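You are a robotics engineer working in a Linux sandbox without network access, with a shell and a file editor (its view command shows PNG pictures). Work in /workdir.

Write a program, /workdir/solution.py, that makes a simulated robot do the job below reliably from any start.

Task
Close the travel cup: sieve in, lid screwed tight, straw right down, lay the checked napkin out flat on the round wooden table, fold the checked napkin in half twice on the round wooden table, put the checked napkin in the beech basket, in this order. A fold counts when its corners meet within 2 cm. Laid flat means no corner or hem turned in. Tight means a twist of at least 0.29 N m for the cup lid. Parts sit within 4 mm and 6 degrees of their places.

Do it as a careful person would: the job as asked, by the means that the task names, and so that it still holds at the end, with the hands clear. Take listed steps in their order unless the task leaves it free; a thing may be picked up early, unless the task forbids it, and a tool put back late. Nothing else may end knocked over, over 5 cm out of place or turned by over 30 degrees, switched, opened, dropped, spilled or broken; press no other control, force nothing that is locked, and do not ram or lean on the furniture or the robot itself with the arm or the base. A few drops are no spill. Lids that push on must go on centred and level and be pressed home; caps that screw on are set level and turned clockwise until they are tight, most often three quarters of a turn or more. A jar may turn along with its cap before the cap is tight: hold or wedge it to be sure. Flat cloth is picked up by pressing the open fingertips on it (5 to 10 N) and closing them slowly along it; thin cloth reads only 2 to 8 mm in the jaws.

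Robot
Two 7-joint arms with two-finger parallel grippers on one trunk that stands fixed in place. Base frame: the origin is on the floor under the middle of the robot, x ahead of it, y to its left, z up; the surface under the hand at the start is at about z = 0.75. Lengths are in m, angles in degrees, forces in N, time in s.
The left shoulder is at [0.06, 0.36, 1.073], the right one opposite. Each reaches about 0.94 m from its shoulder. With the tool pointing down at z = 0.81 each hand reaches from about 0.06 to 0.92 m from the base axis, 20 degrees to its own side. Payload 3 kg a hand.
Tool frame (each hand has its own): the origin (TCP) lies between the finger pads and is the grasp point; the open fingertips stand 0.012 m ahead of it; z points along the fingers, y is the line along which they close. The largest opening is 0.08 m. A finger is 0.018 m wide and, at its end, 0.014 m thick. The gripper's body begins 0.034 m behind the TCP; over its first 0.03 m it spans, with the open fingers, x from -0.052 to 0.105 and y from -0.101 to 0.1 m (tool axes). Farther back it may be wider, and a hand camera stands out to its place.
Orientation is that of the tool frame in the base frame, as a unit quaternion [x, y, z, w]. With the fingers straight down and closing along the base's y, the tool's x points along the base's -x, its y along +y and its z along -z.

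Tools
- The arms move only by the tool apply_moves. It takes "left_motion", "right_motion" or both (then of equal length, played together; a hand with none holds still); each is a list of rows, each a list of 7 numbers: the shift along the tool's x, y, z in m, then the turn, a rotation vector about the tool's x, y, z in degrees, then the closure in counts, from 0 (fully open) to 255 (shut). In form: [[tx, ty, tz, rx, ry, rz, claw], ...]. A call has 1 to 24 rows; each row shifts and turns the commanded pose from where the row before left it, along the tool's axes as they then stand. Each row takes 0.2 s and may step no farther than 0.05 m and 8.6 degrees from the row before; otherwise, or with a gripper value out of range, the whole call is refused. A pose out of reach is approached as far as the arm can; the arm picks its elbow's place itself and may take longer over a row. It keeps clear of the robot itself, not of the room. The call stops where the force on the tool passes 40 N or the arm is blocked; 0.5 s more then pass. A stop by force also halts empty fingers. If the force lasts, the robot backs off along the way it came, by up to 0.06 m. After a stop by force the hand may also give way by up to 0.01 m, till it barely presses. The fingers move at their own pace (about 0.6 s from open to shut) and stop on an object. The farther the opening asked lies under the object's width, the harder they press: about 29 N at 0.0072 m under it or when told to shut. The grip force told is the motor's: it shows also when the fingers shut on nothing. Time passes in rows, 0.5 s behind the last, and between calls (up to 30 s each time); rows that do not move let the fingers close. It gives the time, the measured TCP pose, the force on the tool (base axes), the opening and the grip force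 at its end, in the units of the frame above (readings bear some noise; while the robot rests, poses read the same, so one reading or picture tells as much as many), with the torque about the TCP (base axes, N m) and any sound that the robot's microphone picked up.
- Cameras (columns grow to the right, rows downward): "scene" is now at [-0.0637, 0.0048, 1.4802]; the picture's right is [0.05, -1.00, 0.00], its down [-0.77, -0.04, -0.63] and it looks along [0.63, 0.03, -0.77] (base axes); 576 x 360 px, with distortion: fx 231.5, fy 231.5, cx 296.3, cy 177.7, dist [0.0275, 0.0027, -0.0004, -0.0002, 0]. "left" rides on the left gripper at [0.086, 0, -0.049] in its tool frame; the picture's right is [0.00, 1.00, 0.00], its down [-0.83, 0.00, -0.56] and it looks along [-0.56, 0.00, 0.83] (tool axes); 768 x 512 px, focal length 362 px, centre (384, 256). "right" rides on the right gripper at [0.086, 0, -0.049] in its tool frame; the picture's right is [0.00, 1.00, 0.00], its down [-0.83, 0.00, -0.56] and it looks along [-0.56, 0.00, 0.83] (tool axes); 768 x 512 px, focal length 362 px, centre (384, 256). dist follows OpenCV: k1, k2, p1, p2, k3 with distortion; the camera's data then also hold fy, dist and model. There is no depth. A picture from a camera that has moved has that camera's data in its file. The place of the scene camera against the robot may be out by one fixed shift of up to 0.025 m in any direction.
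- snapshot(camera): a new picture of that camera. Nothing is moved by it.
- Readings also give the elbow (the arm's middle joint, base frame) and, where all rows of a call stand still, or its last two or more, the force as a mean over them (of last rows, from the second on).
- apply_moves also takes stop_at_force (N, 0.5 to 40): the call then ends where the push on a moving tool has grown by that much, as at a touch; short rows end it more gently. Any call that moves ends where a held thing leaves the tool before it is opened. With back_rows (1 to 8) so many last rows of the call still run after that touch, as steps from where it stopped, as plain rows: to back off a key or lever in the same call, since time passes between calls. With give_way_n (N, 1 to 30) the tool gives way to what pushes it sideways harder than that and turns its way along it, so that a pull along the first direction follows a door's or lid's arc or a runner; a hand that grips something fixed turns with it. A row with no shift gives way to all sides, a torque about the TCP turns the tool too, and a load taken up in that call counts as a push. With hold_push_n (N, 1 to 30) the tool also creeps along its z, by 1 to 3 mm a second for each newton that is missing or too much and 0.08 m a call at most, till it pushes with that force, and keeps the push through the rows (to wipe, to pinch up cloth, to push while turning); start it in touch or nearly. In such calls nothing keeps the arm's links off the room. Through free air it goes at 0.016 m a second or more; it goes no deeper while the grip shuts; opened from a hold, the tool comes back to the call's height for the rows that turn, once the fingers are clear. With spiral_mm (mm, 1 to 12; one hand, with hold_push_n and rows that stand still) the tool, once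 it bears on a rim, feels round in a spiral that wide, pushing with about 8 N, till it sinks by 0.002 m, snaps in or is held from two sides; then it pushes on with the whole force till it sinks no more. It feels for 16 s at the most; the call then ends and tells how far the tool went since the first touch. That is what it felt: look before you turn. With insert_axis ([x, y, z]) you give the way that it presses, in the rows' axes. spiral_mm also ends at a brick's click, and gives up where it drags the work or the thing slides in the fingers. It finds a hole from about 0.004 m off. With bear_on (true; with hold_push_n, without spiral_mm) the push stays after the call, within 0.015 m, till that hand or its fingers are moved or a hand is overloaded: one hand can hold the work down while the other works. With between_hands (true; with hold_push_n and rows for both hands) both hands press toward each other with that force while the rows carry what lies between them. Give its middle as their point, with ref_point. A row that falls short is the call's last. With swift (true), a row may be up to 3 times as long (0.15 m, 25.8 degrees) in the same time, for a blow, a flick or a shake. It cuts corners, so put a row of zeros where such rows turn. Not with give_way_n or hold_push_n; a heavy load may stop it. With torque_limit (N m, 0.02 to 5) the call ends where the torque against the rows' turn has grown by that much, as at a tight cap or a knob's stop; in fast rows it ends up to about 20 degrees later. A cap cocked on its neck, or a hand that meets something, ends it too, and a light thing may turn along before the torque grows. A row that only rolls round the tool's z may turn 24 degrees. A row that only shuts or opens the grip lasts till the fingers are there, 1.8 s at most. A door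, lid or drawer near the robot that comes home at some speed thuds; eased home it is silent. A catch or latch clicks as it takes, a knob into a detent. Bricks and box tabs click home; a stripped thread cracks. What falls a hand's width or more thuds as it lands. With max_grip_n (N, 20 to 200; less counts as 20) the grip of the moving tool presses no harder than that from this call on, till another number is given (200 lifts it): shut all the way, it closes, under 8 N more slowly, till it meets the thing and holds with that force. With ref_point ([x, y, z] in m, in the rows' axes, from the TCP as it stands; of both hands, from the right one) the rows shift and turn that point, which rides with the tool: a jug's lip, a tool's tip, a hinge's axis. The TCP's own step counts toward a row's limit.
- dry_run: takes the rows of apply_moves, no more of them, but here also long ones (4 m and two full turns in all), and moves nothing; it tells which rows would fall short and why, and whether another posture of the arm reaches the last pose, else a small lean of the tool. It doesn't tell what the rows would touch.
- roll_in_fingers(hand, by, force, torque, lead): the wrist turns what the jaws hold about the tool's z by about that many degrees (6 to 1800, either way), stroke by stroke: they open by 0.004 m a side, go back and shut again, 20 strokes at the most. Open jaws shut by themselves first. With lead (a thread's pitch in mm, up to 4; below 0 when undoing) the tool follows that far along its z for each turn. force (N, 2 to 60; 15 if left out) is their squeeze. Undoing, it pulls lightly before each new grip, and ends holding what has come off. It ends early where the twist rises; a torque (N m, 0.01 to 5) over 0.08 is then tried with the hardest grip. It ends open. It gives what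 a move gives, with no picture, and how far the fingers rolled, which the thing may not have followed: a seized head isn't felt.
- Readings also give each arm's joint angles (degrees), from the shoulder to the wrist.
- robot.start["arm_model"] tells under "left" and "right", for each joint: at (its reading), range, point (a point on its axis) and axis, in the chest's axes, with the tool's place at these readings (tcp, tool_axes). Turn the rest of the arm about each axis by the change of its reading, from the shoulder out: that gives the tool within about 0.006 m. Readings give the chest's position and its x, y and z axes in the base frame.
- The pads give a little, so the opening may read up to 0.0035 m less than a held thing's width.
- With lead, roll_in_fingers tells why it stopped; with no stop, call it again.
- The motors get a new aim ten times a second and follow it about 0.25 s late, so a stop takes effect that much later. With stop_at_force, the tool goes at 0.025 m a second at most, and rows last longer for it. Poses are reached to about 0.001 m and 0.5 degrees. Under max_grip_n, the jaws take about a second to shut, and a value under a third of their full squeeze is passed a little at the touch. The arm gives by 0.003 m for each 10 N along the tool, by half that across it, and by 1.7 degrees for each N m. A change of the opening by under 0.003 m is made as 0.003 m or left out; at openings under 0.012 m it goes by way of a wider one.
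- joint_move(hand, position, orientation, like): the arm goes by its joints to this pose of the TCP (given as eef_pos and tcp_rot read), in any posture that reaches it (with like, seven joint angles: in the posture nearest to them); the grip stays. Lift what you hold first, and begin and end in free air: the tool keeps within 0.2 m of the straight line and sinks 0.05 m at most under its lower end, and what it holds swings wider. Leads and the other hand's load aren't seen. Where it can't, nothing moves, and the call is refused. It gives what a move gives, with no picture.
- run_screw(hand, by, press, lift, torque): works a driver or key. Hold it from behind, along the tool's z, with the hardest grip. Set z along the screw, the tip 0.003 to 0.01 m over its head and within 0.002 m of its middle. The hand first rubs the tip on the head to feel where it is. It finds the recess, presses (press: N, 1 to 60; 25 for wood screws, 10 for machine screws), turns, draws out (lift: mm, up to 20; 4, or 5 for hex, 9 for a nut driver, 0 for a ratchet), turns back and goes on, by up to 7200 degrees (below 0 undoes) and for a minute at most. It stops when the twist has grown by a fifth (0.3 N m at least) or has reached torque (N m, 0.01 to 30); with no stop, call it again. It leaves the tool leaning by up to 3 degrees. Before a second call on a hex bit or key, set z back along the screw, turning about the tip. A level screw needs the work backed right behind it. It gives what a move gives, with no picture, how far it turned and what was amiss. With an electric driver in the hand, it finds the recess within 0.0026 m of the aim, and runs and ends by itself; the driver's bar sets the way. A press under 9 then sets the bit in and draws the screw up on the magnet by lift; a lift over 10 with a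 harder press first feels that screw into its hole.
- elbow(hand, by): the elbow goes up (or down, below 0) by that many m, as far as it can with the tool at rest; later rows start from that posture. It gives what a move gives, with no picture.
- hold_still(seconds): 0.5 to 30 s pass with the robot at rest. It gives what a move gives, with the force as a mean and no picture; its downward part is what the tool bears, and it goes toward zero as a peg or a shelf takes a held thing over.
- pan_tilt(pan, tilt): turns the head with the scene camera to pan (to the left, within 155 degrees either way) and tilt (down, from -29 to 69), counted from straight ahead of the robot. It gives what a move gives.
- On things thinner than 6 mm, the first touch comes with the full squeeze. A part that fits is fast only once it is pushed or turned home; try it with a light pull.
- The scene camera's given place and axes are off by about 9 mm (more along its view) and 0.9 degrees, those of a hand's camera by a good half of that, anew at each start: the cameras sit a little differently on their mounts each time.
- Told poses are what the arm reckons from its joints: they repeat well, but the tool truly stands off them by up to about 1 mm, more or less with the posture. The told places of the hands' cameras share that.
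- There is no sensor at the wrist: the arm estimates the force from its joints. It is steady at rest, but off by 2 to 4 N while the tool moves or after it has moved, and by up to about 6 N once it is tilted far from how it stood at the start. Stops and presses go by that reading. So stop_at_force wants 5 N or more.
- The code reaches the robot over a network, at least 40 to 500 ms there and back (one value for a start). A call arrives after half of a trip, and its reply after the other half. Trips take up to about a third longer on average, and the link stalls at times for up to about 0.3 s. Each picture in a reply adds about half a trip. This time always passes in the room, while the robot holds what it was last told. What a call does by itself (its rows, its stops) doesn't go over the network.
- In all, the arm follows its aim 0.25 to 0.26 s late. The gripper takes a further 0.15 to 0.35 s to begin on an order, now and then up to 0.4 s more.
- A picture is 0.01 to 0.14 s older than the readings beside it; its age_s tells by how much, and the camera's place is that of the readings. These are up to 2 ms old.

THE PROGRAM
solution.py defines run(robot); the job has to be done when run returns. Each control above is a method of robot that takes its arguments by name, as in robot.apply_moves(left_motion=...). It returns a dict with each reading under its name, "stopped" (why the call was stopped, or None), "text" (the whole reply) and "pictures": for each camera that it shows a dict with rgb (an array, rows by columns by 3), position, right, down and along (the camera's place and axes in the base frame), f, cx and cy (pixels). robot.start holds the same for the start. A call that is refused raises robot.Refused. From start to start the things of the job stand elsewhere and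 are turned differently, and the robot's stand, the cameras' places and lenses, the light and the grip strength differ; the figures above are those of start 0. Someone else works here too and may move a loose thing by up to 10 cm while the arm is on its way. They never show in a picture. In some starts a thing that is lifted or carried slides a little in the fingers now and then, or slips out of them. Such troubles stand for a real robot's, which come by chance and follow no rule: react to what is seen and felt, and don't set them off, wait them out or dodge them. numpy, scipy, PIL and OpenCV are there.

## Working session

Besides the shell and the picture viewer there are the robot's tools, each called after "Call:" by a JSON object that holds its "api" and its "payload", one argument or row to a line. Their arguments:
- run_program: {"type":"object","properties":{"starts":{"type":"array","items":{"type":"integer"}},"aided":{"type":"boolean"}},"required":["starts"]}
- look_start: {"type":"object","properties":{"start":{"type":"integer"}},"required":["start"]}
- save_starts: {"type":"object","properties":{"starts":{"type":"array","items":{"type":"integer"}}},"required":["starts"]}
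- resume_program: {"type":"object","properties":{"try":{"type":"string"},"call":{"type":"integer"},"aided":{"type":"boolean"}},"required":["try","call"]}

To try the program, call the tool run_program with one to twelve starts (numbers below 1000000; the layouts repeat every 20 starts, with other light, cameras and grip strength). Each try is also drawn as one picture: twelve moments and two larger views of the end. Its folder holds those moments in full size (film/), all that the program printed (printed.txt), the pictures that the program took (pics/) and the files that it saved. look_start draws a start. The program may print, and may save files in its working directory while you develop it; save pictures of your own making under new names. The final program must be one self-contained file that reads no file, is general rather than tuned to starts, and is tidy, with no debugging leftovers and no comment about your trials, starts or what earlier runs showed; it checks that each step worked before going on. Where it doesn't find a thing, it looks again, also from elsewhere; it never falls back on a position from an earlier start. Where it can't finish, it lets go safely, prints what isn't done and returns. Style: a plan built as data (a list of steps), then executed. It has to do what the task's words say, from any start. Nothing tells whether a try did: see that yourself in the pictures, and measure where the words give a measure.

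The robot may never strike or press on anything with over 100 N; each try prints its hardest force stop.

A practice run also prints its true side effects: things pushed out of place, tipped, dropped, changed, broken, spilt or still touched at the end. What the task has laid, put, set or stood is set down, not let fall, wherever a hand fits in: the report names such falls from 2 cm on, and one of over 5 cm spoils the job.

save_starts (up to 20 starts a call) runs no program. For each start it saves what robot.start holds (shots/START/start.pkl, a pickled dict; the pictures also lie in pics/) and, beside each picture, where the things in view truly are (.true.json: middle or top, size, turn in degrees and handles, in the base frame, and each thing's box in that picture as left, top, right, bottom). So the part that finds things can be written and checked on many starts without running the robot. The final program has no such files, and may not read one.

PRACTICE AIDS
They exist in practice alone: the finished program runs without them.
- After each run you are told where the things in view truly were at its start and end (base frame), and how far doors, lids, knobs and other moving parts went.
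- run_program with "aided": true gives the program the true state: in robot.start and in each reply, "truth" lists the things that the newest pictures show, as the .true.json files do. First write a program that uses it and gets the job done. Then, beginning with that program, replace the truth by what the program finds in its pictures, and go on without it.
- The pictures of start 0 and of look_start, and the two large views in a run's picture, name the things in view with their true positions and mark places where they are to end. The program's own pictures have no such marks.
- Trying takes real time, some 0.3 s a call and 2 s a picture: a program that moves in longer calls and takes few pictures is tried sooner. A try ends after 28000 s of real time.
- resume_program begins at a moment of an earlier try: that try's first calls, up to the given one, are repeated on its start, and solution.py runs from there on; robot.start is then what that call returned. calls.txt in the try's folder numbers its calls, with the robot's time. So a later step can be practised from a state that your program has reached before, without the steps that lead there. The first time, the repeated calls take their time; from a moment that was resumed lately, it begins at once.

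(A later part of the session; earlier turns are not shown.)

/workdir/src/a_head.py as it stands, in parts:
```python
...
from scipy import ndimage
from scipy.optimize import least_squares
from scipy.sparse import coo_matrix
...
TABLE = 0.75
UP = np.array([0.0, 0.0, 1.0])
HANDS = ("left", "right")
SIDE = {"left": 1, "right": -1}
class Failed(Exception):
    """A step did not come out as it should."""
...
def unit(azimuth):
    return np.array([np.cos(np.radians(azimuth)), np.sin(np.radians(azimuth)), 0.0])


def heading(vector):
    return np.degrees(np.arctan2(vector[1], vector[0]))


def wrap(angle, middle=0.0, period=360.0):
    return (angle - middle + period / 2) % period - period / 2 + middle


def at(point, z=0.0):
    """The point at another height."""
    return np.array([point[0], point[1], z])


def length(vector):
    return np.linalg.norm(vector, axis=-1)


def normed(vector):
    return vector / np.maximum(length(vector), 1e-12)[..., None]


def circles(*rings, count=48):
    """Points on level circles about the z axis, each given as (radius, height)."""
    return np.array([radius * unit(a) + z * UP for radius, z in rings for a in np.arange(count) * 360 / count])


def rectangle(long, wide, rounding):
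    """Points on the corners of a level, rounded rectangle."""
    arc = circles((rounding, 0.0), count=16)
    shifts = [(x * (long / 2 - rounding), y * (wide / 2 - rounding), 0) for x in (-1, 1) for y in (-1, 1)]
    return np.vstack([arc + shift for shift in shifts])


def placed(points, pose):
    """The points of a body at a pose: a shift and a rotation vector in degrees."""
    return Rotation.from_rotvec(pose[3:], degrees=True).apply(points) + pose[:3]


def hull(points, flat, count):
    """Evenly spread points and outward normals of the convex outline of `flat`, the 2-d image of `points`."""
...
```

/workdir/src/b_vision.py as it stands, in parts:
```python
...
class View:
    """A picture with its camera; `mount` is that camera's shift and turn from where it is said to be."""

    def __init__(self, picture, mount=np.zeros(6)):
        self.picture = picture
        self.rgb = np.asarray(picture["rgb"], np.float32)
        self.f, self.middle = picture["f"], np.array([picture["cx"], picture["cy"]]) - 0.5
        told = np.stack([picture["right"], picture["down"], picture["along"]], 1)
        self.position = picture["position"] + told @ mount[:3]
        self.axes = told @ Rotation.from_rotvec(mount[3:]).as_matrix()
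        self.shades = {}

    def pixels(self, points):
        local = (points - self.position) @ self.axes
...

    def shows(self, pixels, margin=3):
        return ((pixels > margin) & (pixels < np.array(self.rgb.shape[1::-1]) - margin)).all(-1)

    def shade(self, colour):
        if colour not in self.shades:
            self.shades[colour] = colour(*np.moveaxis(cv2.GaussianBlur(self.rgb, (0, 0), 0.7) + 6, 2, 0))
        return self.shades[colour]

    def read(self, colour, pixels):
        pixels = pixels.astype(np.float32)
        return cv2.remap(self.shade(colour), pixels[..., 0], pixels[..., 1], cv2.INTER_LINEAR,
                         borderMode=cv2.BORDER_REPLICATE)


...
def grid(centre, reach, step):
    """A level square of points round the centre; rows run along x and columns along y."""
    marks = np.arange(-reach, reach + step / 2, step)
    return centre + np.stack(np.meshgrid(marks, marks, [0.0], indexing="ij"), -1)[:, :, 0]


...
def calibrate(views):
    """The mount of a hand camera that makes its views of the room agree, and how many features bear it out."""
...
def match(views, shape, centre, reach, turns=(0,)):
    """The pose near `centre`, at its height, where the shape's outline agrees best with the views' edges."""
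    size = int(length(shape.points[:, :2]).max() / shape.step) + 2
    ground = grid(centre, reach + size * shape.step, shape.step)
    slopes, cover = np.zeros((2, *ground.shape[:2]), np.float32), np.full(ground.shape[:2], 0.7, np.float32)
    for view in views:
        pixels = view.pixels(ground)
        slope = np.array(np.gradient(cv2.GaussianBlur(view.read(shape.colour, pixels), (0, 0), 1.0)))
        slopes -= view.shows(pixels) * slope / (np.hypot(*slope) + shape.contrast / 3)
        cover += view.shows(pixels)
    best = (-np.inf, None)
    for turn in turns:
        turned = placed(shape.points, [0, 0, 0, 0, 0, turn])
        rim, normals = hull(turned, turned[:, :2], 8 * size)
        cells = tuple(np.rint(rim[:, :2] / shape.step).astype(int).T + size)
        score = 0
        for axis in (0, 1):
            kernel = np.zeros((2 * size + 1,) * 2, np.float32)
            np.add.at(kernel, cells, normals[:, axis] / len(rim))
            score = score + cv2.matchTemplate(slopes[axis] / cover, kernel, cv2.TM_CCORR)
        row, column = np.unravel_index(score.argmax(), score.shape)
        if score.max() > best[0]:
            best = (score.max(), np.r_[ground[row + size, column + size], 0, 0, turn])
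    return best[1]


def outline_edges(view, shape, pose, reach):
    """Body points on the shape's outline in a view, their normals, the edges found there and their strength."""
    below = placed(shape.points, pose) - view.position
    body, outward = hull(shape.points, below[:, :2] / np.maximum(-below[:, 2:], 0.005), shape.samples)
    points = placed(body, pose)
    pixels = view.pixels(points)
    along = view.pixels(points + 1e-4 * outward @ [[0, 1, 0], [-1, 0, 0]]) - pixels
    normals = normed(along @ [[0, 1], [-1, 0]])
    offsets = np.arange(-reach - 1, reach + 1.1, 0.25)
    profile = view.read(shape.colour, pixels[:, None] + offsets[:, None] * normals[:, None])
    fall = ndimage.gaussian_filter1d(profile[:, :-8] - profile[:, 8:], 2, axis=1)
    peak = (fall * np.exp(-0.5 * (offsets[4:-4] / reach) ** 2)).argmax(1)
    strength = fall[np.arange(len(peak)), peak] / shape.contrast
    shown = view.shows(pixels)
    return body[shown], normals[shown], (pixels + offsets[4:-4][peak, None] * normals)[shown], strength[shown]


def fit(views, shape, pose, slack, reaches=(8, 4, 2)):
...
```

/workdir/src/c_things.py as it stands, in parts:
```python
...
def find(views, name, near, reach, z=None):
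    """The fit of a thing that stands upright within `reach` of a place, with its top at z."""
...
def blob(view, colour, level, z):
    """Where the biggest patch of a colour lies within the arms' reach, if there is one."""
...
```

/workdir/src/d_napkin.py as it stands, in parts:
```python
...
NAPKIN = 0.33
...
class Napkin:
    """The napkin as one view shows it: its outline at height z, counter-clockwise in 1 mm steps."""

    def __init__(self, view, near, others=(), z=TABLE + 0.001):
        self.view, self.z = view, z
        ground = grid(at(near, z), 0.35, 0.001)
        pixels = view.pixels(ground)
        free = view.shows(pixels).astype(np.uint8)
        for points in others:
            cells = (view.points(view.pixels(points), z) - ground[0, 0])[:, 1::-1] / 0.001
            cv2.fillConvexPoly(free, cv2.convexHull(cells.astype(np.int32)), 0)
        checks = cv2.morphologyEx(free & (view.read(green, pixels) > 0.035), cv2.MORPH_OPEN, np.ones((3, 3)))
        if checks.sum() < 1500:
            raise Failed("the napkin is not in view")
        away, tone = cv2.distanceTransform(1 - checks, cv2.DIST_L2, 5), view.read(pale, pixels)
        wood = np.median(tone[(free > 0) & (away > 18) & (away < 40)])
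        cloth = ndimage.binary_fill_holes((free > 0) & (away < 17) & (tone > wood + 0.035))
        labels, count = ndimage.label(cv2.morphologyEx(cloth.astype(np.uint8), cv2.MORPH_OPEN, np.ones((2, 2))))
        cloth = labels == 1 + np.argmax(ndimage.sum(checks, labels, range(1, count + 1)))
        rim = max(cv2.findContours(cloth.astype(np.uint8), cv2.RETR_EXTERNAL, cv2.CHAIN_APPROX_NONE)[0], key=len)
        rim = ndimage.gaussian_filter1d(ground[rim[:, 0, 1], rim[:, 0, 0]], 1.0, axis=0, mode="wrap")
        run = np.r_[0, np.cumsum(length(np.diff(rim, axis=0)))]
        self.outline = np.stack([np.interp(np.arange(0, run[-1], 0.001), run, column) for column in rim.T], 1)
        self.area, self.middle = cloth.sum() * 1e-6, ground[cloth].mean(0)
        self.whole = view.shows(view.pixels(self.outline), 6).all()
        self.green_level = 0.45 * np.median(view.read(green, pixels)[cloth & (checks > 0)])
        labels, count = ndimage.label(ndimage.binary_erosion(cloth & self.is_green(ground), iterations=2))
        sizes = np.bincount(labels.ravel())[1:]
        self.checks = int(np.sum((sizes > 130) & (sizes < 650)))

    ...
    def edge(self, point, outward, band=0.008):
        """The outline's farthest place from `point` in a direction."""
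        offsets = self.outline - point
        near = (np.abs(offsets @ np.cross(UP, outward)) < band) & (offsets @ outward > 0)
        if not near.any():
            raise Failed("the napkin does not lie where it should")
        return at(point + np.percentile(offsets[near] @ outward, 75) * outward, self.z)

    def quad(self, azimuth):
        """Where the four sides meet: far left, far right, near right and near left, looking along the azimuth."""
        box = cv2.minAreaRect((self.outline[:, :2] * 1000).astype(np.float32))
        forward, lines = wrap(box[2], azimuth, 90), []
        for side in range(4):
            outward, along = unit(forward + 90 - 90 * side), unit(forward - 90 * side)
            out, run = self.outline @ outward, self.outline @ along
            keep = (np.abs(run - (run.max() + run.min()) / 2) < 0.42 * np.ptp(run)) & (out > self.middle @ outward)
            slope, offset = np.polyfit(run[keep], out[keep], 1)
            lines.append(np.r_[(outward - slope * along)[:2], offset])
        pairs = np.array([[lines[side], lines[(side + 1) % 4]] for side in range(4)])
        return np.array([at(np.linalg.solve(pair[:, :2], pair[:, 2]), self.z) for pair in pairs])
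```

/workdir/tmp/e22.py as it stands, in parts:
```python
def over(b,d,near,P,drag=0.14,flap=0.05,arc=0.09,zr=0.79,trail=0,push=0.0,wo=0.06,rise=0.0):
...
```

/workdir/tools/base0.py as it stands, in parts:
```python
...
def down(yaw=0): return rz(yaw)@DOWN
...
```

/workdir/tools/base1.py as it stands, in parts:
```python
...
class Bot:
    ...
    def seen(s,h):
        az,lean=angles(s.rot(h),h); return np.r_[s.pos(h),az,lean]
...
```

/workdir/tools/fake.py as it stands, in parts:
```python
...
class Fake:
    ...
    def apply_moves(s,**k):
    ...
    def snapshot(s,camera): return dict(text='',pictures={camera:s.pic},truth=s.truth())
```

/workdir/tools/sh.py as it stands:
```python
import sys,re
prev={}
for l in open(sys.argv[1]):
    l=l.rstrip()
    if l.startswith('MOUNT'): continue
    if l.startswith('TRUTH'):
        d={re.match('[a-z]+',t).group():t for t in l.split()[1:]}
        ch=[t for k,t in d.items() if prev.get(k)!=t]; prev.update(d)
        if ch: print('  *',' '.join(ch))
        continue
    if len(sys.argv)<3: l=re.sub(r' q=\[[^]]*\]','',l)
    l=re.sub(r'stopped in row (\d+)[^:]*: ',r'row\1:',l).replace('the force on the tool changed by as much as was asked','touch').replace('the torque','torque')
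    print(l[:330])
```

View /workdir/tmp/m.png

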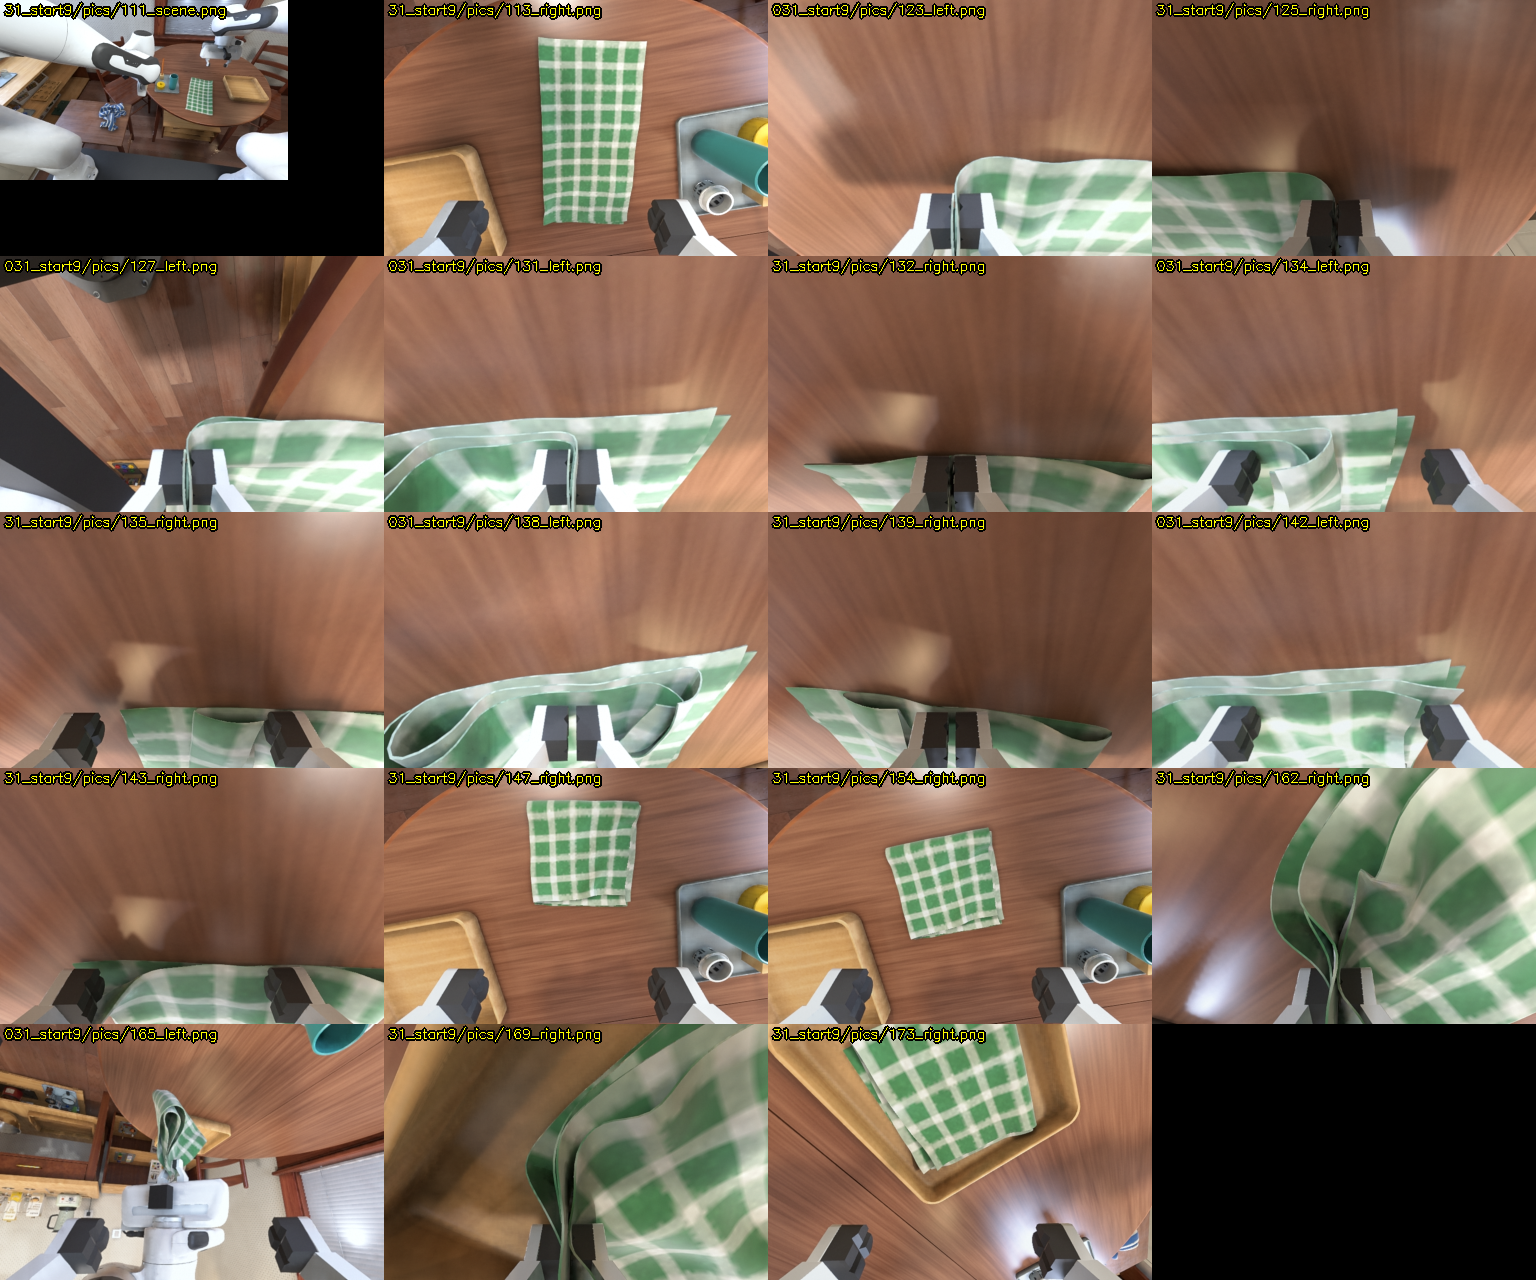

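```bash
cd /workdir && python3 - <<'E'
s=open('src/d_napkin.py').read()
old=s[s.index("    def __init__(self, view, near"):s.index("        checks = cv2.morphologyEx")]
new='''    def __init__(self, view, near, others=(), z=TABLE + 0.001):
        self.view, self.z = view, z
        ground = grid(at(near, z), 0.35, 0.001)
        pixels = view.pixels(ground)
        free = view.shows(pixels, others).astype(np.uint8)
'''
s=s.replace(old,new)
s=s.replace("        self.whole = view.shows(view.pixels(self.outline), 6).all()\n","        self.whole = view.shows(view.pixels(self.middle + 1.03 * (self.outline - self.middle))).all()\n")
old=s[s.index("            out, run = self.outline @ outward"):s.index("            slope, offset = np.polyfit")]
new='''            out, run = self.outline @ outward, self.outline @ along
            facing = normed(np.roll(self.outline, 6, 0) - np.roll(self.outline, -6, 0)) @ along > 0.85
            keep = facing & (out > out.max() - 0.04)
            if keep.sum() < 40:
                raise Failed("the napkin has no straight sides")
'''
s=s.replace(old,new)
s=s.replace('''    def quad(self, azimuth):''','''    def tip(self, near, outward, within=0.04):
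        """The outline's outermost point near a place, or None where it cannot be seen."""
        points = self.outline[length((self.outline - near)[:, :2]) < within]
        if not len(points):
            return None
        tip = points[(points @ outward).argmax()]
        clear = self.view.shows(self.view.pixels(tip + circles((0.004, 0.0), count=8))).all()
        return tip if clear and length((tip - near)[:2]) < within - 0.003 else None

    def quad(self, azimuth):''')
open('src/d_napkin.py','w').write(s)
s=open('src/b_vision.py').read()
s=s.replace('''    """A picture with its camera; `mount` is that camera's shift and turn from where it is said to be."""

    def __init__(self, picture, mount=np.zeros(6)):
        self.picture = picture
''','''    """A picture with its camera.

    `mount` is the camera's shift and turn from where it is said to be; `fingers` are convex bodies in front of it.
    """

    def __init__(self, picture, mount=np.zeros(6), fingers=()):
        self.picture, self.fingers = picture, list(fingers)
''')
old=s[s.index("    def shows(self, pixels"):s.index("    def shade(self")]
new='''    def shows(self, pixels, others=()):
        """Which pixels lie in the picture and are hidden neither by the fingers nor by the other convex bodies."""
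        clear = np.zeros(self.rgb.shape[:2], np.uint8)
        clear[3:-3, 3:-3] = 1
        for body in self.fingers + list(others):
            if ((body - self.position) @ self.axes[:, 2] > 0.01).all():
                cv2.fillConvexPoly(clear, cv2.convexHull(self.pixels(body).astype(np.int32)), 0)
        columns, rows = np.moveaxis(np.clip(np.rint(pixels), 0, np.array(clear.shape[::-1]) - 1).astype(int), -1, 0)
        return clear[rows, columns] > 0

'''
s=s.replace(old,new)
s=s.replace('''        slopes -= view.shows(pixels) * slope / (np.hypot(*slope) + shape.contrast / 3)
        cover += view.shows(pixels)
''','''        shown = view.shows(pixels)
        slopes -= shown * slope / (np.hypot(*slope) + shape.contrast / 3)
        cover += shown
''')
open('src/b_vision.py','w').write(s)
E
cat > src/e_arms.py <<'E'

# ---------------------------------------------------------------- the arms
#
# A waypoint is a dict. "to" and "z" give the grasp point and "by" shifts it; "azimuth" is the direction in which
# the hand's camera stands out and "turn" changes it; "lean" is the level vector, in degrees, toward which the
# fingers lean from straight down; "jaws" is the opening; "rows" is the least number of rows to take.

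SHOULDER = {"left": np.array([0.06, 0.36, 1.073]), "right": np.array([0.06, -0.36, 1.073])}
MID_AZIMUTH = {"left": 100.0, "right": 240.0}
CAMERA_PLACE, CAMERA_TILT = np.array([0.086, 0.0, -0.049]), 34.2
OPEN, LEVEL = 0.08, np.zeros(3)
PARK = {"left": dict(to=(0.42, 0.30, 1.08), azimuth=110, lean=LEVEL, jaws=OPEN),
        "right": dict(to=(0.50, -0.55, 1.08), azimuth=200, lean=LEVEL, jaws=OPEN)}


def tool_axes(azimuth, lean):
    upright = np.stack([unit(azimuth), unit(azimuth - 90), -UP], 1)
    return Rotation.from_rotvec([lean[1], -lean[0], 0], degrees=True).as_matrix() @ upright


def hand_boxes(jaws):
    """The hand as boxes in the tool's axes, each with its least and greatest x, y and z; the last four are fingers."""
    y = jaws / 2
    return np.array([[-.031, .031, -.102, .102, -.11, -.034], [-.053, 0, -.019, .019, -.085, -.043],
                     [.068, .106, -.016, .016, -.075, -.034], [0, .08, -.008, .008, -.10, -.05],
                     [-.046, .046, -.02, .02, -.3, -.1], [-.036, .036, -.036, .036, -.3, -.1],
                     [-.02, .02, -.046, .046, -.3, -.1],
                     [-.01, .01, y, y + .015, -.01, .012], [-.012, .012, y, y + .026, -.034, -.008],
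                     [-.01, .01, -y - .015, -y, -.01, .012], [-.012, .012, -y - .026, -y, -.034, -.008]])


def clearance(points, pose):
    """How near the hand at a full waypoint comes to any of the points."""
    local = ((points - pose["to"]) @ tool_axes(pose["azimuth"], pose["lean"]))[:, None]
    boxes = hand_boxes(pose.get("jaws", OPEN))
    return length(np.maximum(np.maximum(boxes[:, 0::2] - local, local - boxes[:, 1::2]), 0)).min()


def spare_reach(hand, pose):
    """How far the wrist at a full waypoint stays from the far and the near end of the arm's reach."""
    fingers = tool_axes(pose["azimuth"], pose["lean"])[:, 2]
    wrist = pose["to"] - 0.207 * fingers - SHOULDER[hand]
    return min(0.719 - np.hypot(wrist @ fingers, length(np.cross(wrist, fingers)) - 0.088), length(wrist) - 0.322)


def reaching(hand, place, azimuth, toward=None, spare=0.008):
    """The waypoint at a place with the least lean, along `toward`, that leaves the arm some reach to spare."""
    toward = normed(at(place - SHOULDER[hand])) if toward is None else toward
    poses = [dict(to=place, azimuth=azimuth, lean=angle * toward) for angle in sorted(range(-35, 66), key=abs)]
    return (next((pose for pose in poses if spare_reach(hand, pose) >= spare), None)
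            or max(poses, key=lambda pose: spare_reach(hand, pose)))


def looking_at(target, distance, azimuth, lean=0.0, above=12.0):
    """The waypoint from which the hand's camera sees the target that many degrees above its picture's middle."""
    angle = np.radians(CAMERA_TILT - above)
    sight = CAMERA_PLACE + distance * np.array([-np.sin(angle), 0, np.cos(angle)])
    lean = lean * unit(azimuth)
    return dict(to=target - tool_axes(azimuth, lean) @ sight, azimuth=azimuth, lean=lean)


class Arms:
    """Leads the hands through waypoints and keeps track of what they were last told."""

    def __init__(self, robot):
        self.robot, self.state = robot, robot.start
        self.aim = {hand: self.measured(hand) for hand in HANDS}

    def place(self, hand):
        return np.array(self.state[hand + "_eef_pos"])

    def axes(self, hand):
        return Rotation.from_quat(self.state[hand + "_tcp_rot"]).as_matrix()

    def width(self, hand):
        return self.state[hand + "_width"]

    def measured(self, hand):
        """The hand's state as a vector: place, azimuth, lean and opening."""
        camera, _, fingers = self.axes(hand).T
        lean = normed(fingers[:2]) * np.degrees(np.arctan2(length(fingers[:2]), -fingers[2]))
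        azimuth = heading(Rotation.from_rotvec([-lean[1], lean[0], 0], degrees=True).apply(camera))
        return np.r_[self.place(hand), wrap(azimuth, MID_AZIMUTH[hand]), lean, self.width(hand)]

    def bodies(self, hand):
        """The corners of the hand's boxes, where they now are."""
        corners = [list(itertools.product(*box.reshape(3, 2))) for box in hand_boxes(self.width(hand))]
        return self.place(hand) + np.array(corners) @ self.axes(hand).T

    @staticmethod
    def waypoint(aim):
        return dict(to=aim[:3], azimuth=aim[3], lean=at(aim[4:6]), jaws=aim[6])

    @staticmethod
    def advanced(hand, aim, way):
        aim = aim.copy()
        to = way.get("to", ())
        aim[:len(to)] = to
        aim[2] = way.get("z", aim[2])
        aim[:3] += way.get("by", 0)
        aim[3] = wrap(way.get("azimuth", aim[3]), MID_AZIMUTH[hand]) + way.get("turn", 0)
        aim[4:6] = way.get("lean", aim[4:6])[:2]
        aim[6] = way.get("jaws", aim[6])
        return aim

    def paths(self, ways, step=0.04, turn=8):
        """The aims, row by row, that take the hands through their waypoints together."""
        paths = {hand: [self.aim[hand]] for hand in ways}
        for stage in itertools.zip_longest(*ways.values(), fillvalue={}):
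            goals = [self.advanced(hand, paths[hand][-1], way) for hand, way in zip(ways, stage)]
            changes = np.array([goal - paths[hand][-1] for hand, goal in zip(ways, goals)])
            rows = max(max(way.get("rows", 1) for way in stage), length(changes[:, :3]).max() / step,
                       (np.abs(changes[:, 3]) + length(changes[:, 4:6])).max() / turn)
            for hand, goal in zip(ways, goals):
                paths[hand] += list(np.linspace(paths[hand][-1], goal, int(np.ceil(rows - 1e-6)) + 1)[1:])
        return paths

    @staticmethod
    def row(before, after):
        axes = tool_axes(before[3], before[4:6])
        turn = Rotation.from_matrix(axes.T @ tool_axes(after[3], after[4:6])).as_rotvec(degrees=True)
        return np.r_[axes.T @ (after - before)[:3], turn].tolist() + [round(255 * (1 - np.clip(after[6] / OPEN, 0, 1)))]

    def aim_after(self, hand, path, push):
        """What the hand is told once a call along this path has ended."""
        now, stop, aim = self.measured(hand), self.state["stopped"], path[-1].copy()
        if stop:
            row = re.search(r"row (\d+)", stop)
            last = min(int(row.group(1)), len(path) - 1) if row else len(path) - 1
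            aim, step = path[last].copy(), path[last] - path[last - 1]
            if "row's line" in stop and step[:3].any():
                aim[:6] += step[:6] * ((now - aim)[:3] @ step[:3]) / (step[:3] @ step[:3])
            else:
                aim[:6] = now[:6]
        elif push:
            fingers = tool_axes(aim[3], aim[4:6])[:, 2]
            aim[:3] += fingers * ((now - aim)[:3] @ fingers + 0.0003 * push)
        elif length(self.state[hand + "_force"]) < 8:
            for part, tolerance in ((slice(0, 3), 0.0016), (slice(3, 6), 1.0)):
                if np.abs(now - aim)[part].max() > tolerance:
                    aim[part] = now[part]
        return aim

    def feel(self, ways, step=0.04, turn=8, **options):
        """Move the hands, each through its list of waypoints; returns why they were stopped, or None."""
        paths = self.paths(ways, step, turn)
        for first in range(0, max(map(len, paths.values())) - 1, 24):
            parts = {hand: path[first:first + 25] for hand, path in paths.items()}
            motions = {hand + "_motion": list(map(self.row, part, part[1:])) for hand, part in parts.items()}
            self.state = self.robot.apply_moves(**motions, **options)
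            for hand, part in parts.items():
                self.aim[hand] = self.aim_after(hand, part, options.get("hold_push_n"))
            if self.state["stopped"]:
                return self.state["stopped"]
        return None

    def move(self, ways, step=0.04, turn=8, **options):
        """As `feel`, for moves that have to arrive."""
        goals = {hand: path[-1] for hand, path in self.paths(ways, step, turn).items()}
        stop = self.feel(ways, step, turn, **options)
        if stop:
            raise Failed("a move was stopped: " + stop.split(";")[0])
        for hand, goal in goals.items():
            if length((self.place(hand) - goal[:3])[:2 if "hold_push_n" in options else 3]) > 0.012:
                raise Failed(f"the {hand} hand fell short of its place")

    def go(self, hand, *way, **options):
        self.move({hand: way}, **options)

    def each(self, hands, *way, **options):
        """Move several hands through the same waypoints."""
        self.move({hand: way for hand in hands}, **options)

E
cat > src/f_scene.py <<'E'

# ---------------------------------------------------------------- the scene

class Scene:
    """What the robot knows of the things on the table, and how it gets about between them and looks at them."""

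    def __init__(self, arms):
        self.arms = arms
        self.mounts = {hand: np.zeros(6) for hand in HANDS}
        self.poses = {}
        self.napkin_place = None

    def place(self, name):
        return self.poses[name][:3].copy()

    def view(self, hand):
        picture = self.arms.robot.snapshot(camera=hand)["pictures"][hand]
        return View(picture, self.mounts[hand], self.arms.bodies(hand)[-4:])

    def view_from(self, hand, waypoint):
        self.travel(hand, waypoint, dict(rows=2))
        return self.view(hand)

    def bodies(self):
        """The rigid things as convex bodies."""
        solids = {"cup": circles((0.031, 0.02), (0.028, -CUP_HEIGHT), count=18),
                  "sieve": circles((0.027, 0.0), (0.027, -SIEVE_HEIGHT), count=18),
                  "lid": circles((0.008, LID_HEIGHT - LID_SKIRT), (0.031, 0.0), (0.031, -LID_SKIRT), count=18),
                  "straw": circles((0.004, 0.0), (0.004, -STRAW_LENGTH), count=4),
                  "block": circles((0.018, 0.0), (0.018, -0.04), count=8),
                  "tray": SHAPES["tray"].points * [1.01, 1.01, 1],
                  "basket": np.vstack([rectangle(0.236, 0.236, 0.02), rectangle(0.228, 0.228, 0.02) - 0.038 * UP])}
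        return {name: placed(solid, self.poses[name]) for name, solid in solids.items() if name in self.poses}

    def obstacles(self, *but):
        """Points spread over the rigid things, leaving out those named."""
        points = [np.array([[0.0, 0.0, -1.0]])]
        for name, body in self.bodies().items():
            if name in TURNS and name not in but:
                rim = body[body[:, 2] > body[:, 2].max() - 0.001]
                points.append(hull(rim, rim[:, :2], 80)[0])
            elif name not in but:
                ring = len(body) // (3 if name == "lid" else 2)
                levels = int(np.ptp(body[:, 2]) / 0.012) + 2
                points += [body, np.linspace(body[-2 * ring:-ring], body[-ring:], levels).reshape(-1, 3)]
        return np.vstack(points)

    def free(self, points, overhang=0.0):
        """How far the points of the table's top lie from the tray, the basket and the table's edge."""
        gaps = [TABLE_RADIUS - 0.012 + overhang - length((points - self.place("table"))[..., :2])]
        for name in ("tray", "basket"):
            pose, half = self.poses[name], SHAPES[name].points[:, :2].max(0)
            beyond = np.abs((points - pose[:3]) @ np.stack([unit(pose[5]), unit(pose[5] + 90)], 1)) - half + 0.01
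            gaps.append(length(np.maximum(beyond, 0)) + np.minimum(beyond.max(-1), 0) - 0.01)
        return np.min(gaps, 0)

    def travel(self, hand, waypoint, *then, **options):
        """Take an empty hand to a waypoint: up as far as the things in the way ask, across, and down."""
        arms = self.arms
        other = arms.bodies(HANDS[hand == "left"]).reshape(-1, 3)
        points, start = np.vstack([self.obstacles(), other]), arms.aim[hand]
        goal = arms.waypoint(arms.advanced(hand, start, waypoint))
        for height in (0.84, 0.90, 0.98, 1.05):
            way = [dict(z=max(start[2], height)), dict(goal, z=max(goal["to"][2], height))]
            across = [aim for aim in arms.paths({hand: way}, 0.02, 5)[hand] if aim[2] > min(way[0]["z"], way[1]["z"]) - 1e-6]
            if min(clearance(points, arms.waypoint(aim)) for aim in across) > 0.02:
                break
        arms.go(hand, *way, goal, *then, **options)

    def first_glance(self):
        """Rough places of the cup and the napkin from the head's camera."""
        for attempt, pan in enumerate((None, 0, -30, 30)):
            if attempt:
                self.arms.move({hand: [dict(PARK[hand], to=(0.4, 0.5 * SIDE[hand], 1.15))] for hand in HANDS})
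                self.arms.state = self.arms.robot.pan_tilt(pan=pan, tilt=50)
            view = View(self.arms.robot.snapshot(camera="scene")["pictures"]["scene"])
            cup, napkin = blob(view, teal, 0.06, TABLE + 0.06), blob(view, green, 0.05, TABLE + 0.015)
            if cup is not None and napkin is not None:
                return cup, napkin
        raise Failed("the cup or the napkin is not to be seen")

    def calibrated_views(self, hand, sights):
        """Look from all these places and learn from the pictures how the hand's camera sits."""
        self.mounts[hand] = np.zeros(6)
        views = [self.view_from(hand, dict(sight, jaws=OPEN)) for sight in sights]
        self.mounts[hand], features = calibrate(views)
        if features < 100:
            raise Failed(f"the {hand} camera finds too little to go by")
        return [View(view.picture, self.mounts[hand], view.fingers) for view in views]

    def survey(self):
        cup, napkin = self.first_glance()
        cup, napkin, between = at(cup, TABLE + 0.05), at(napkin, TABLE), at(0.7 * cup + 0.3 * napkin, TABLE + 0.04)
        self.napkin_place, self.poses = napkin, {}
        self.travel("left", PARK["left"])
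        views = self.calibrated_views("right", [
            looking_at(between, 0.32, 120), looking_at(cup, 0.31, 190, -15), looking_at(between, 0.36, 200, 20),
            looking_at(cup, 0.32, 270), looking_at(between, 0.33, 345, -10), looking_at(napkin, 0.36, 300),
            looking_at(napkin + (0.05, -0.08, 0), 0.42, 180, 24)])
        self.travel("right", PARK["right"])
        self.calibrated_views("left", [
            looking_at(cup, 0.33, 170, 10), looking_at(cup, 0.31, 125, -25), looking_at(cup, 0.32, 90, -15),
            looking_at(cup, 0.38, 55, 5), looking_at(cup + (0, 0.06, 0), 0.33, 10)])
        self.travel("left", PARK["left"])
        searches = [(name, cup, 0.2, 0.55) for name in ("cup", "sieve", "lid", "straw", "tray")]
        for name, near, reach, needed in searches + [("basket", napkin, 0.5, 0.4), ("table", napkin, 0.5, 0.4)]:
            found = find(views, name, near, reach)
            if np.sort(found.support)[-2] < needed:
                raise Failed(f"the {name} was not found")
            self.poses[name] = found.pose
        self.poses["block"] = np.r_[at(self.place("straw"), TRAY_FLOOR + 0.04), 0, 0, 0]

    def refind(self, views, name, reach=0.12, needed=0.45):
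        """Bring a thing's pose up to date; returns whether the views show it."""
        found = find(views, name, self.place(name), reach, self.place(name)[2])
        if found.support.max() >= needed:
            self.poses[name] = found.pose
        return found.support.max() >= needed

E
cat > src/h_cloth.py <<'E'

# ---------------------------------------------------------------- the napkin's steps

TOUCH = TABLE + 0.016
HELD = TABLE + 0.028
HALF = NAPKIN / 2


def square_outline(long, wide):
    corners = rectangle(long, wide, 0.001)
    return np.vstack([corners[::8], hull(corners, corners[:, :2], 40)[0]])


def best_choice(cost, bounds):
    return differential_evolution(cost, bounds, popsize=10, maxiter=45, tol=0, polish=False, seed=0).x


def side_by_side(middle, z, azimuth, half, pitch=0.0, splay=0.0):
    """Waypoints for both hands, abreast of each other, with their cameras outward and their wrists apart."""
    forward, left = unit(azimuth), unit(azimuth + 90)
    return {hand: dict(to=at(middle + SIDE[hand] * half * left, z), azimuth=azimuth + 90 * SIDE[hand],
                       lean=pitch * forward - SIDE[hand] * splay * left) for hand in HANDS}


def by_hand(*stages):
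    """Turn stages that give each hand a waypoint into a list of waypoints for each hand."""
    return {hand: [stage[hand] for stage in stages] for hand in stages[0]}


class NapkinWork:
    """Flattens, folds and stows the napkin.

    The work is done in a lane: the free square of the table that lies nearest to the robot.
    """

    CORNER_INSET, CORNER_SPAN = 0.013, 0.04
    PINCH_INSET, PINCH_SPAN, PINCH_PUSH, PINCH_AT = 0.011, 0.06, 12, 0.1665
    END_INSET, END_SPAN, END_PUSH, END_TILT = 0.015, 0.078, 14, 1.5
    FLAP, CARRY = 0.075, 0.055
    STACK_SPAN, STACK_PUSH, STACK_TILT = 0.075, 12, 2
    TURN = -1

    def __init__(self, arms, scene):
        self.arms, self.scene = arms, scene
        self.centre, self.azimuth, self.fold_azimuth, self.seen = None, 0.0, 0.0, None

    # -- looking

    def lane(self, along, across=0.0, z=TABLE):
        return at(self.centre + along * unit(self.azimuth) + across * unit(self.azimuth + 90), z)

    def choose_lane(self):
        square, near = square_outline(NAPKIN, NAPKIN), self.scene.napkin_place

        def cost(choice):
            gap = self.scene.free(placed(square, np.r_[choice[:2], 0, 0, 0, choice[2]])).min()
            return -min(gap, 0.012) + 0.02 * length(choice[:2]) + 1e-4 * abs(choice[2])

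        choice = best_choice(cost, [(near[0] - 0.15, near[0] + 0.15), (near[1] - 0.2, near[1] + 0.2), (-20, 20)])
        self.centre, self.azimuth = at(choice, TABLE), choice[2]

    def napkin_in(self, view, z=TABLE + 0.001):
        return Napkin(view, self.scene.napkin_place, self.scene.bodies().values(), z)

    def look(self, target=None, distance=0.42, z=TABLE + 0.001):
        """Look down on the whole napkin with the right hand, from elsewhere if the first view misses some of it."""
        target = self.lane(0) if target is None else at(target, TABLE)
        self.keep_left_clear()
        for farther in (0.0, 0.05, 0.12):
            sight = looking_at(target, distance + farther, self.azimuth + 180, 24, 10)
            view = self.scene.view_from("right", dict(sight, jaws=OPEN))
            for name in TURNS:
                self.scene.refind([view], name, needed=0.6)
            try:
                self.seen = self.napkin_in(view, z)
            except Failed:
                continue
            target = self.scene.napkin_place = self.seen.middle
            if self.seen.whole:
                return self.seen
        raise Failed("the napkin is not in full view")

    def keep_left_clear(self):
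        rest = self.lane(-0.15, 0.41, 1.0)
        if self.arms.place("left")[1] < rest[1] - 0.02:
            self.scene.travel("left", dict(to=rest, azimuth=90, lean=LEVEL, jaws=OPEN))

    # -- handling

    def land(self, spots, push=8):
        """Set the fingertips down on their spots."""
        for hand, spot in spots.items():
            self.scene.travel(hand, dict(spot, z=TABLE + 0.085))
        self.arms.move({hand: [dict(z=spot["to"][2] + 0.02), dict(z=spot["to"][2], rows=2)]
                        for hand, spot in spots.items()})
        self.arms.feel({hand: [dict(rows=4)] for hand in spots}, hold_push_n=push)

    def slide(self, spot, azimuth, jaws, *way):
        """Draw the cloth over the table under the right hand's fingertips."""
        self.land({"right": dict(to=at(spot, TOUCH), azimuth=azimuth, lean=LEVEL, jaws=jaws)})
        self.arms.go("right", *way, dict(rows=1), step=0.012, turn=4, hold_push_n=8.5)
        self.arms.go("right", dict(z=TABLE + 0.07))

    def take_up(self, spots, closing, push):
        """Land, close the jaws along the cloth and lift it a little; `closing` gives a hand's next waypoints."""
        arms = self.arms
        self.land(spots)
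        for _ in range(4):
            if not arms.feel({hand: closing(hand) for hand in spots}, hold_push_n=push, max_grip_n=20):
                break
        arms.each(spots, dict(z=HELD, lean=LEVEL), dict(rows=2), max_grip_n=200)
        self.check_grip(spots)

    def check_grip(self, hands=HANDS):
        if not all(0.0008 < self.arms.width(hand) < 0.007 for hand in hands):
            raise Failed("the cloth is not in the jaws")

    def scoop(self, hems, inward, span, push=12, tilt=2, z=TOUCH, sides=SIDE):
        """Take hems: one finger pins the cloth while the other comes from the bare table and gathers it."""
        def closing(hand):
            left = max(self.arms.width(hand) - 0.013, 0)
            gather = dict(jaws=0.013 if left else 0, by=left / 2 * inward, rows=1 + int(left / 0.0045))
            return [gather, dict(jaws=0, by=0.004 * inward * (self.arms.width(hand) > 0.005)), dict(rows=2)]

        spots = {}
        for hand, hem in hems.items():
            spot = reaching(hand, at(hem + (span / 2 - 0.003) * inward, z), heading(inward) + 90 * sides[hand],
                            np.cross(inward, UP), 0.004)
            spots[hand] = dict(spot, lean=spot["lean"] + tilt * inward, jaws=span)
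        self.take_up(spots, closing, push)

    def between_hands(self):
        """The middle between the hands, the direction square to their line, and half their spacing."""
        left, right = map(self.arms.place, HANDS)
        return (left + right) / 2, heading(left - right) - 90, length(left - right) / 2

    def carrying(self, keys, step, hinged=False):
        """Waypoints for both hands through keys of (middle, height, azimuth, half spacing), leaning as reach asks."""
        keys = np.array([np.r_[middle[:2], rest] for middle, *rest in keys])
        ways = {hand: [] for hand in HANDS}
        for before, after in zip(keys, keys[1:]):
            count = 1 + int((length((after - before)[:3]) + 0.003 * abs(after - before)[3]) / step)
            for key in np.linspace(before, after, count + 1)[1:]:
                for hand, pose in side_by_side(at(key), *key[2:]).items():
                    ways[hand].append(reaching(hand, pose["to"], pose["azimuth"], unit(key[3]) if hinged else None))
        return ways

    def carry(self, *keys, step=0.025, hinged=False):
        self.arms.move(self.carrying(keys, step, hinged), step=1.5 * step)
        self.check_grip()

    def lift_off(self):
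        self.arms.move({hand: [dict(by=0.05 * UP), dict(by=0.09 * UP + 0.04 * unit(self.azimuth + 120 * SIDE[hand]))]
                        for hand in HANDS})

    # -- laying it out flat

    def open_corner(self, napkin, hand, partner=None):
        """The open corner that suits a hand best; with a partner, one that shares a hem with it."""
        corners = [corner for corner in napkin.corners() if corner.doubt < 0.34
                   and (partner is None or (corner.white_hems - partner.white_hems) % 2)]
        if not corners:
            raise Failed("no corner of the napkin lies open")
        return min(corners, key=lambda corner: length(corner.tip - self.lane(-HALF, SIDE[hand] * HALF)))

    def draw_out(self, napkin):
        """Draw a corner out of the heap, to where the left hand can take it."""
        corner, toward = self.open_corner(napkin, "left"), unit(self.azimuth + 105)
        spot = corner.tip + 0.028 * unit(corner.inward)
        least = 0.11 if napkin.area < 0.6 * NAPKIN ** 2 else 0.0
        way = next((way for way in np.arange(least, 0.3, 0.005) if spare_reach(
            "left", dict(to=spot + way * toward + 0.01 * UP, azimuth=60, lean=LEVEL)) > 0.012), least)
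        if way:
            self.slide(spot, corner.inward - 90, 0.012, dict(by=way * toward))
        return bool(way)

    def take_corner(self, hand, corner):
        inward = corner.inward + 45 * SIDE[hand]
        self.scoop({hand: corner.tip + self.CORNER_INSET * unit(inward - 90 * SIDE[hand])}, unit(inward), self.CORNER_SPAN)

    def drape(self):
        """Lift the held hem till the napkin hangs free, then lay it down from its far hem toward the robot."""
        arms, azimuth, half = self.arms, self.azimuth, HALF - self.CORNER_INSET
        middle, start, now = self.between_hands()
        top = (self.lane(-0.06), TABLE + 0.37, azimuth)
        self.carry((middle, HELD, start, now), (middle, TABLE + 0.05, start, min(now, half - 0.012)),
                   (self.lane(-0.07), TABLE + 0.17, azimuth, half - 0.012), (*top, half - 0.012), step=0.03)
        arms.feel(self.carrying([(*top, half - 0.012), (*top, half + 0.002)], 0.025), stop_at_force=5)
        half, far = self.between_hands()[2] - 0.002, 0.17
        while spare_reach("left", reaching("left", self.lane(far, half, TABLE + 0.31), 90)) < 0.003:
            far -= 0.005
        curve = [(self.lane(far - back), TABLE + height, azimuth, half) for back, height in (
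            (0, 0.335), (0.003, 0.30), (0.135, 0.195), (0.24, 0.095), (0.298, 0.05), (0.313, 0.035))]
        self.carry((*top, half), curve[0], step=0.03)
        arms.each(HANDS, dict(rows=3))
        self.carry(*curve)
        arms.each(HANDS, dict(jaws=0.06, by=-0.025 * unit(azimuth), rows=5), dict(rows=1), dict(z=TABLE + 0.06), step=0.01)
        self.lift_off()

    def flatten(self):
        self.choose_lane()
        napkin = self.look()
        if self.draw_out(napkin):
            napkin = self.look()
        first = self.open_corner(napkin, "left")
        near = self.open_corner(napkin, "right", first).tip
        self.scene.travel("right", dict(to=self.lane(-0.02, -0.2, 1.0), azimuth=self.azimuth + 230))
        self.take_corner("left", first)
        view = self.scene.view_from("right", looking_at(at(near, TABLE), 0.30, self.azimuth + 230, 20, 8))
        self.take_corner("right", self.open_corner(self.napkin_in(view), "right", first))
        self.drape()
        far_left, far_right = self.look().quad(self.azimuth)[:2]
        far, forward = (far_left + far_right) / 2, unit(self.azimuth)
        pull = self.lane(HALF) - far
        pull += max(0.02 - pull @ forward, 0) * forward
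        skew = wrap(heading(far_left - far_right) - 90 - self.azimuth)
        self.slide(far - 0.03 * forward, self.azimuth + 180, OPEN, dict(by=at(pull), turn=-skew, rows=2))

    def is_flat(self):
        napkin = self.look()
        quad = napkin.quad(self.azimuth)
        sharp = all(length(napkin.outline - corner).min() < 0.008 for corner in quad)
        return sharp and napkin.checks >= 98 and length(quad - np.roll(quad, 1, 0)).min() > NAPKIN - 0.012

    # -- the first fold

    def midline_spots(self, napkin):
        """Where the hands pinch the two ends of the line that halves the napkin."""
        far_left, far_right, near_right, near_left = napkin.quad(self.azimuth)
        ends = {"left": far_left + self.PINCH_AT * normed(near_left - far_left),
                "right": far_right + self.PINCH_AT * normed(near_right - far_right)}
        left = normed(ends["left"] - ends["right"])
        return {hand: dict(to=at(napkin.edge(end - 0.04 * SIDE[hand] * left, SIDE[hand] * left)
                                 - self.PINCH_INSET * SIDE[hand] * left, TOUCH + 0.001),
                           azimuth=heading(SIDE[hand] * left), lean=LEVEL, jaws=self.PINCH_SPAN)
                for hand, end in ends.items()}

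    def margin(self, stages, obstacles):
        """The least room, in reach and from the things about, that the hands have at these waypoints."""
        return min(min(spare_reach(hand, pose), clearance(obstacles, pose))
                   for stage in stages for hand, pose in stage.items())

    def fold_once(self):
        """Lift the napkin by its midline, so that both halves hang alike, and lay it down toward the robot."""
        arms, forward, obstacles = self.arms, unit(self.azimuth), self.scene.obstacles()
        spots = self.midline_spots(self.seen)
        back = max(np.arange(0, 0.1, 0.005), key=lambda back: min(0.007, self.margin(
            [{hand: dict(spot, to=spot["to"] - back * forward) for hand, spot in spots.items()}], obstacles)) - back / 200)
        if back:
            spot = self.seen.quad(self.azimuth)[2:].mean(0) + 0.03 * forward
            while min(spare_reach("right", dict(to=at(spot - back * forward, TOUCH), azimuth=180, lean=LEVEL)),
                      self.scene.free(spot - back * forward)) < 0.005:
                spot += 0.005 * forward
            self.slide(spot, self.azimuth + 180, OPEN, dict(by=-back * forward, rows=2))
            spots = self.midline_spots(self.look())
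        self.take_up(dict(reversed(spots.items())), lambda hand: [dict(jaws=0), dict(rows=2)], self.PINCH_PUSH)
        middle, start, half = self.between_hands()
        half, top, end = half - 0.0005, TABLE + 0.012 + HALF - self.PINCH_SPAN / 2, -HALF + self.PINCH_SPAN / 2 - 0.022
        while spare_reach("right", dict(to=self.lane(end - 0.03, -half, TOUCH), azimuth=270, lean=-12 * forward)) < 0.005:
            end += 0.005
        touch = end + top - TABLE + 0.02
        curve = [(self.lane(along), z, self.azimuth, half) for along, z in (
            (touch, top + 0.025), (touch, top), (touch - top + TABLE + 0.045, TABLE + 0.045),
            (end + 0.01, TABLE + 0.03), (end, TABLE + 0.022))]
        self.carry((middle, HELD, start, half), (middle, top + 0.025, start, half), curve[0], step=0.02, hinged=True)
        arms.each(HANDS, dict(rows=3))
        self.carry(*curve, step=0.015, hinged=True)
        arms.each(HANDS, dict(jaws=0.03, by=-0.013 * forward - 0.001 * UP, rows=3),
                  dict(by=-self.PINCH_SPAN / 3 * forward + 0.003 * UP, rows=2), dict(z=TABLE + 0.05), step=0.012)
        self.lift_off()

    def is_folded_once(self):
        napkin = self.look(self.lane(-0.08), 0.34)
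        far, right, _, left = length((quad := napkin.quad(self.azimuth)) - np.roll(quad, -1, 0))
        return far < NAPKIN + 0.022 and max(left, right) < HALF + 0.016 and 45 <= napkin.checks

    # -- the second fold

    def fold_stages(self, near, azimuth, drag):
        """The hands' waypoints that matter when the strip's end at `near` is scooped, drawn back and carried over."""
        forward, half = unit(azimuth), HALF / 2 + 0.002 - self.END_INSET
        goal = near + (NAPKIN - drag - self.FLAP) * forward
        stages = [(near + 0.036 * forward, TOUCH, 0, 0, OPEN), (near + (self.FLAP - drag) * forward, HELD, -6, 6, 0),
                  (near + (self.FLAP - drag + self.CARRY) * forward, HELD + self.CARRY, 0, 6, 0),
                  (goal + 0.045 * forward, TOUCH, 4, 3, OPEN)]
        return [{hand: dict(pose, jaws=jaws) for hand, pose in side_by_side(place, z, azimuth, half, pitch, splay).items()}
                for place, z, pitch, splay, jaws in stages]

    def fold_cost(self, middle, azimuth, drag, obstacles):
        forward = unit(azimuth)
        strip = placed(square_outline(NAPKIN + 0.01, HALF + 0.005), np.r_[middle, 0, 0, azimuth])
        packet = placed(square_outline(HALF + 0.01, HALF + 0.01), np.r_[middle + (HALF / 2 - drag) * forward, 0, 0, azimuth])
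        gap = min(self.scene.free(np.vstack([strip, packet])).min(),
                  self.margin(self.fold_stages(middle - HALF * forward, azimuth, drag), obstacles))
        return -min(gap, 0.012) + 0.01 * drag + 1e-4 * abs(azimuth - self.azimuth)

    def turn_strip(self, napkin):
        """Turn the strip end on to the robot and slide it to where both hands can fold it."""
        obstacles = self.scene.obstacles()
        obstacles = obstacles[length((obstacles - self.centre)[:, :2]) < 0.3]
        along, across, skew, _ = best_choice(
            lambda c: self.fold_cost(self.lane(c[0], c[1]), self.azimuth + c[2], c[3], obstacles),
            [(-0.04, 0.06), (-0.09, 0.09), (-12, 12), (0, 0.2)])
        quad, strip = napkin.quad(self.azimuth), square_outline(HALF + 0.005, NAPKIN + 0.01)
        start, now = quad.mean(0), heading(quad[0] + quad[3] - quad[1] - quad[2]) - 90
        turn, way = self.azimuth + skew + 90 * self.TURN - now, []
        for share in np.linspace(0, 1, 10)[1:]:
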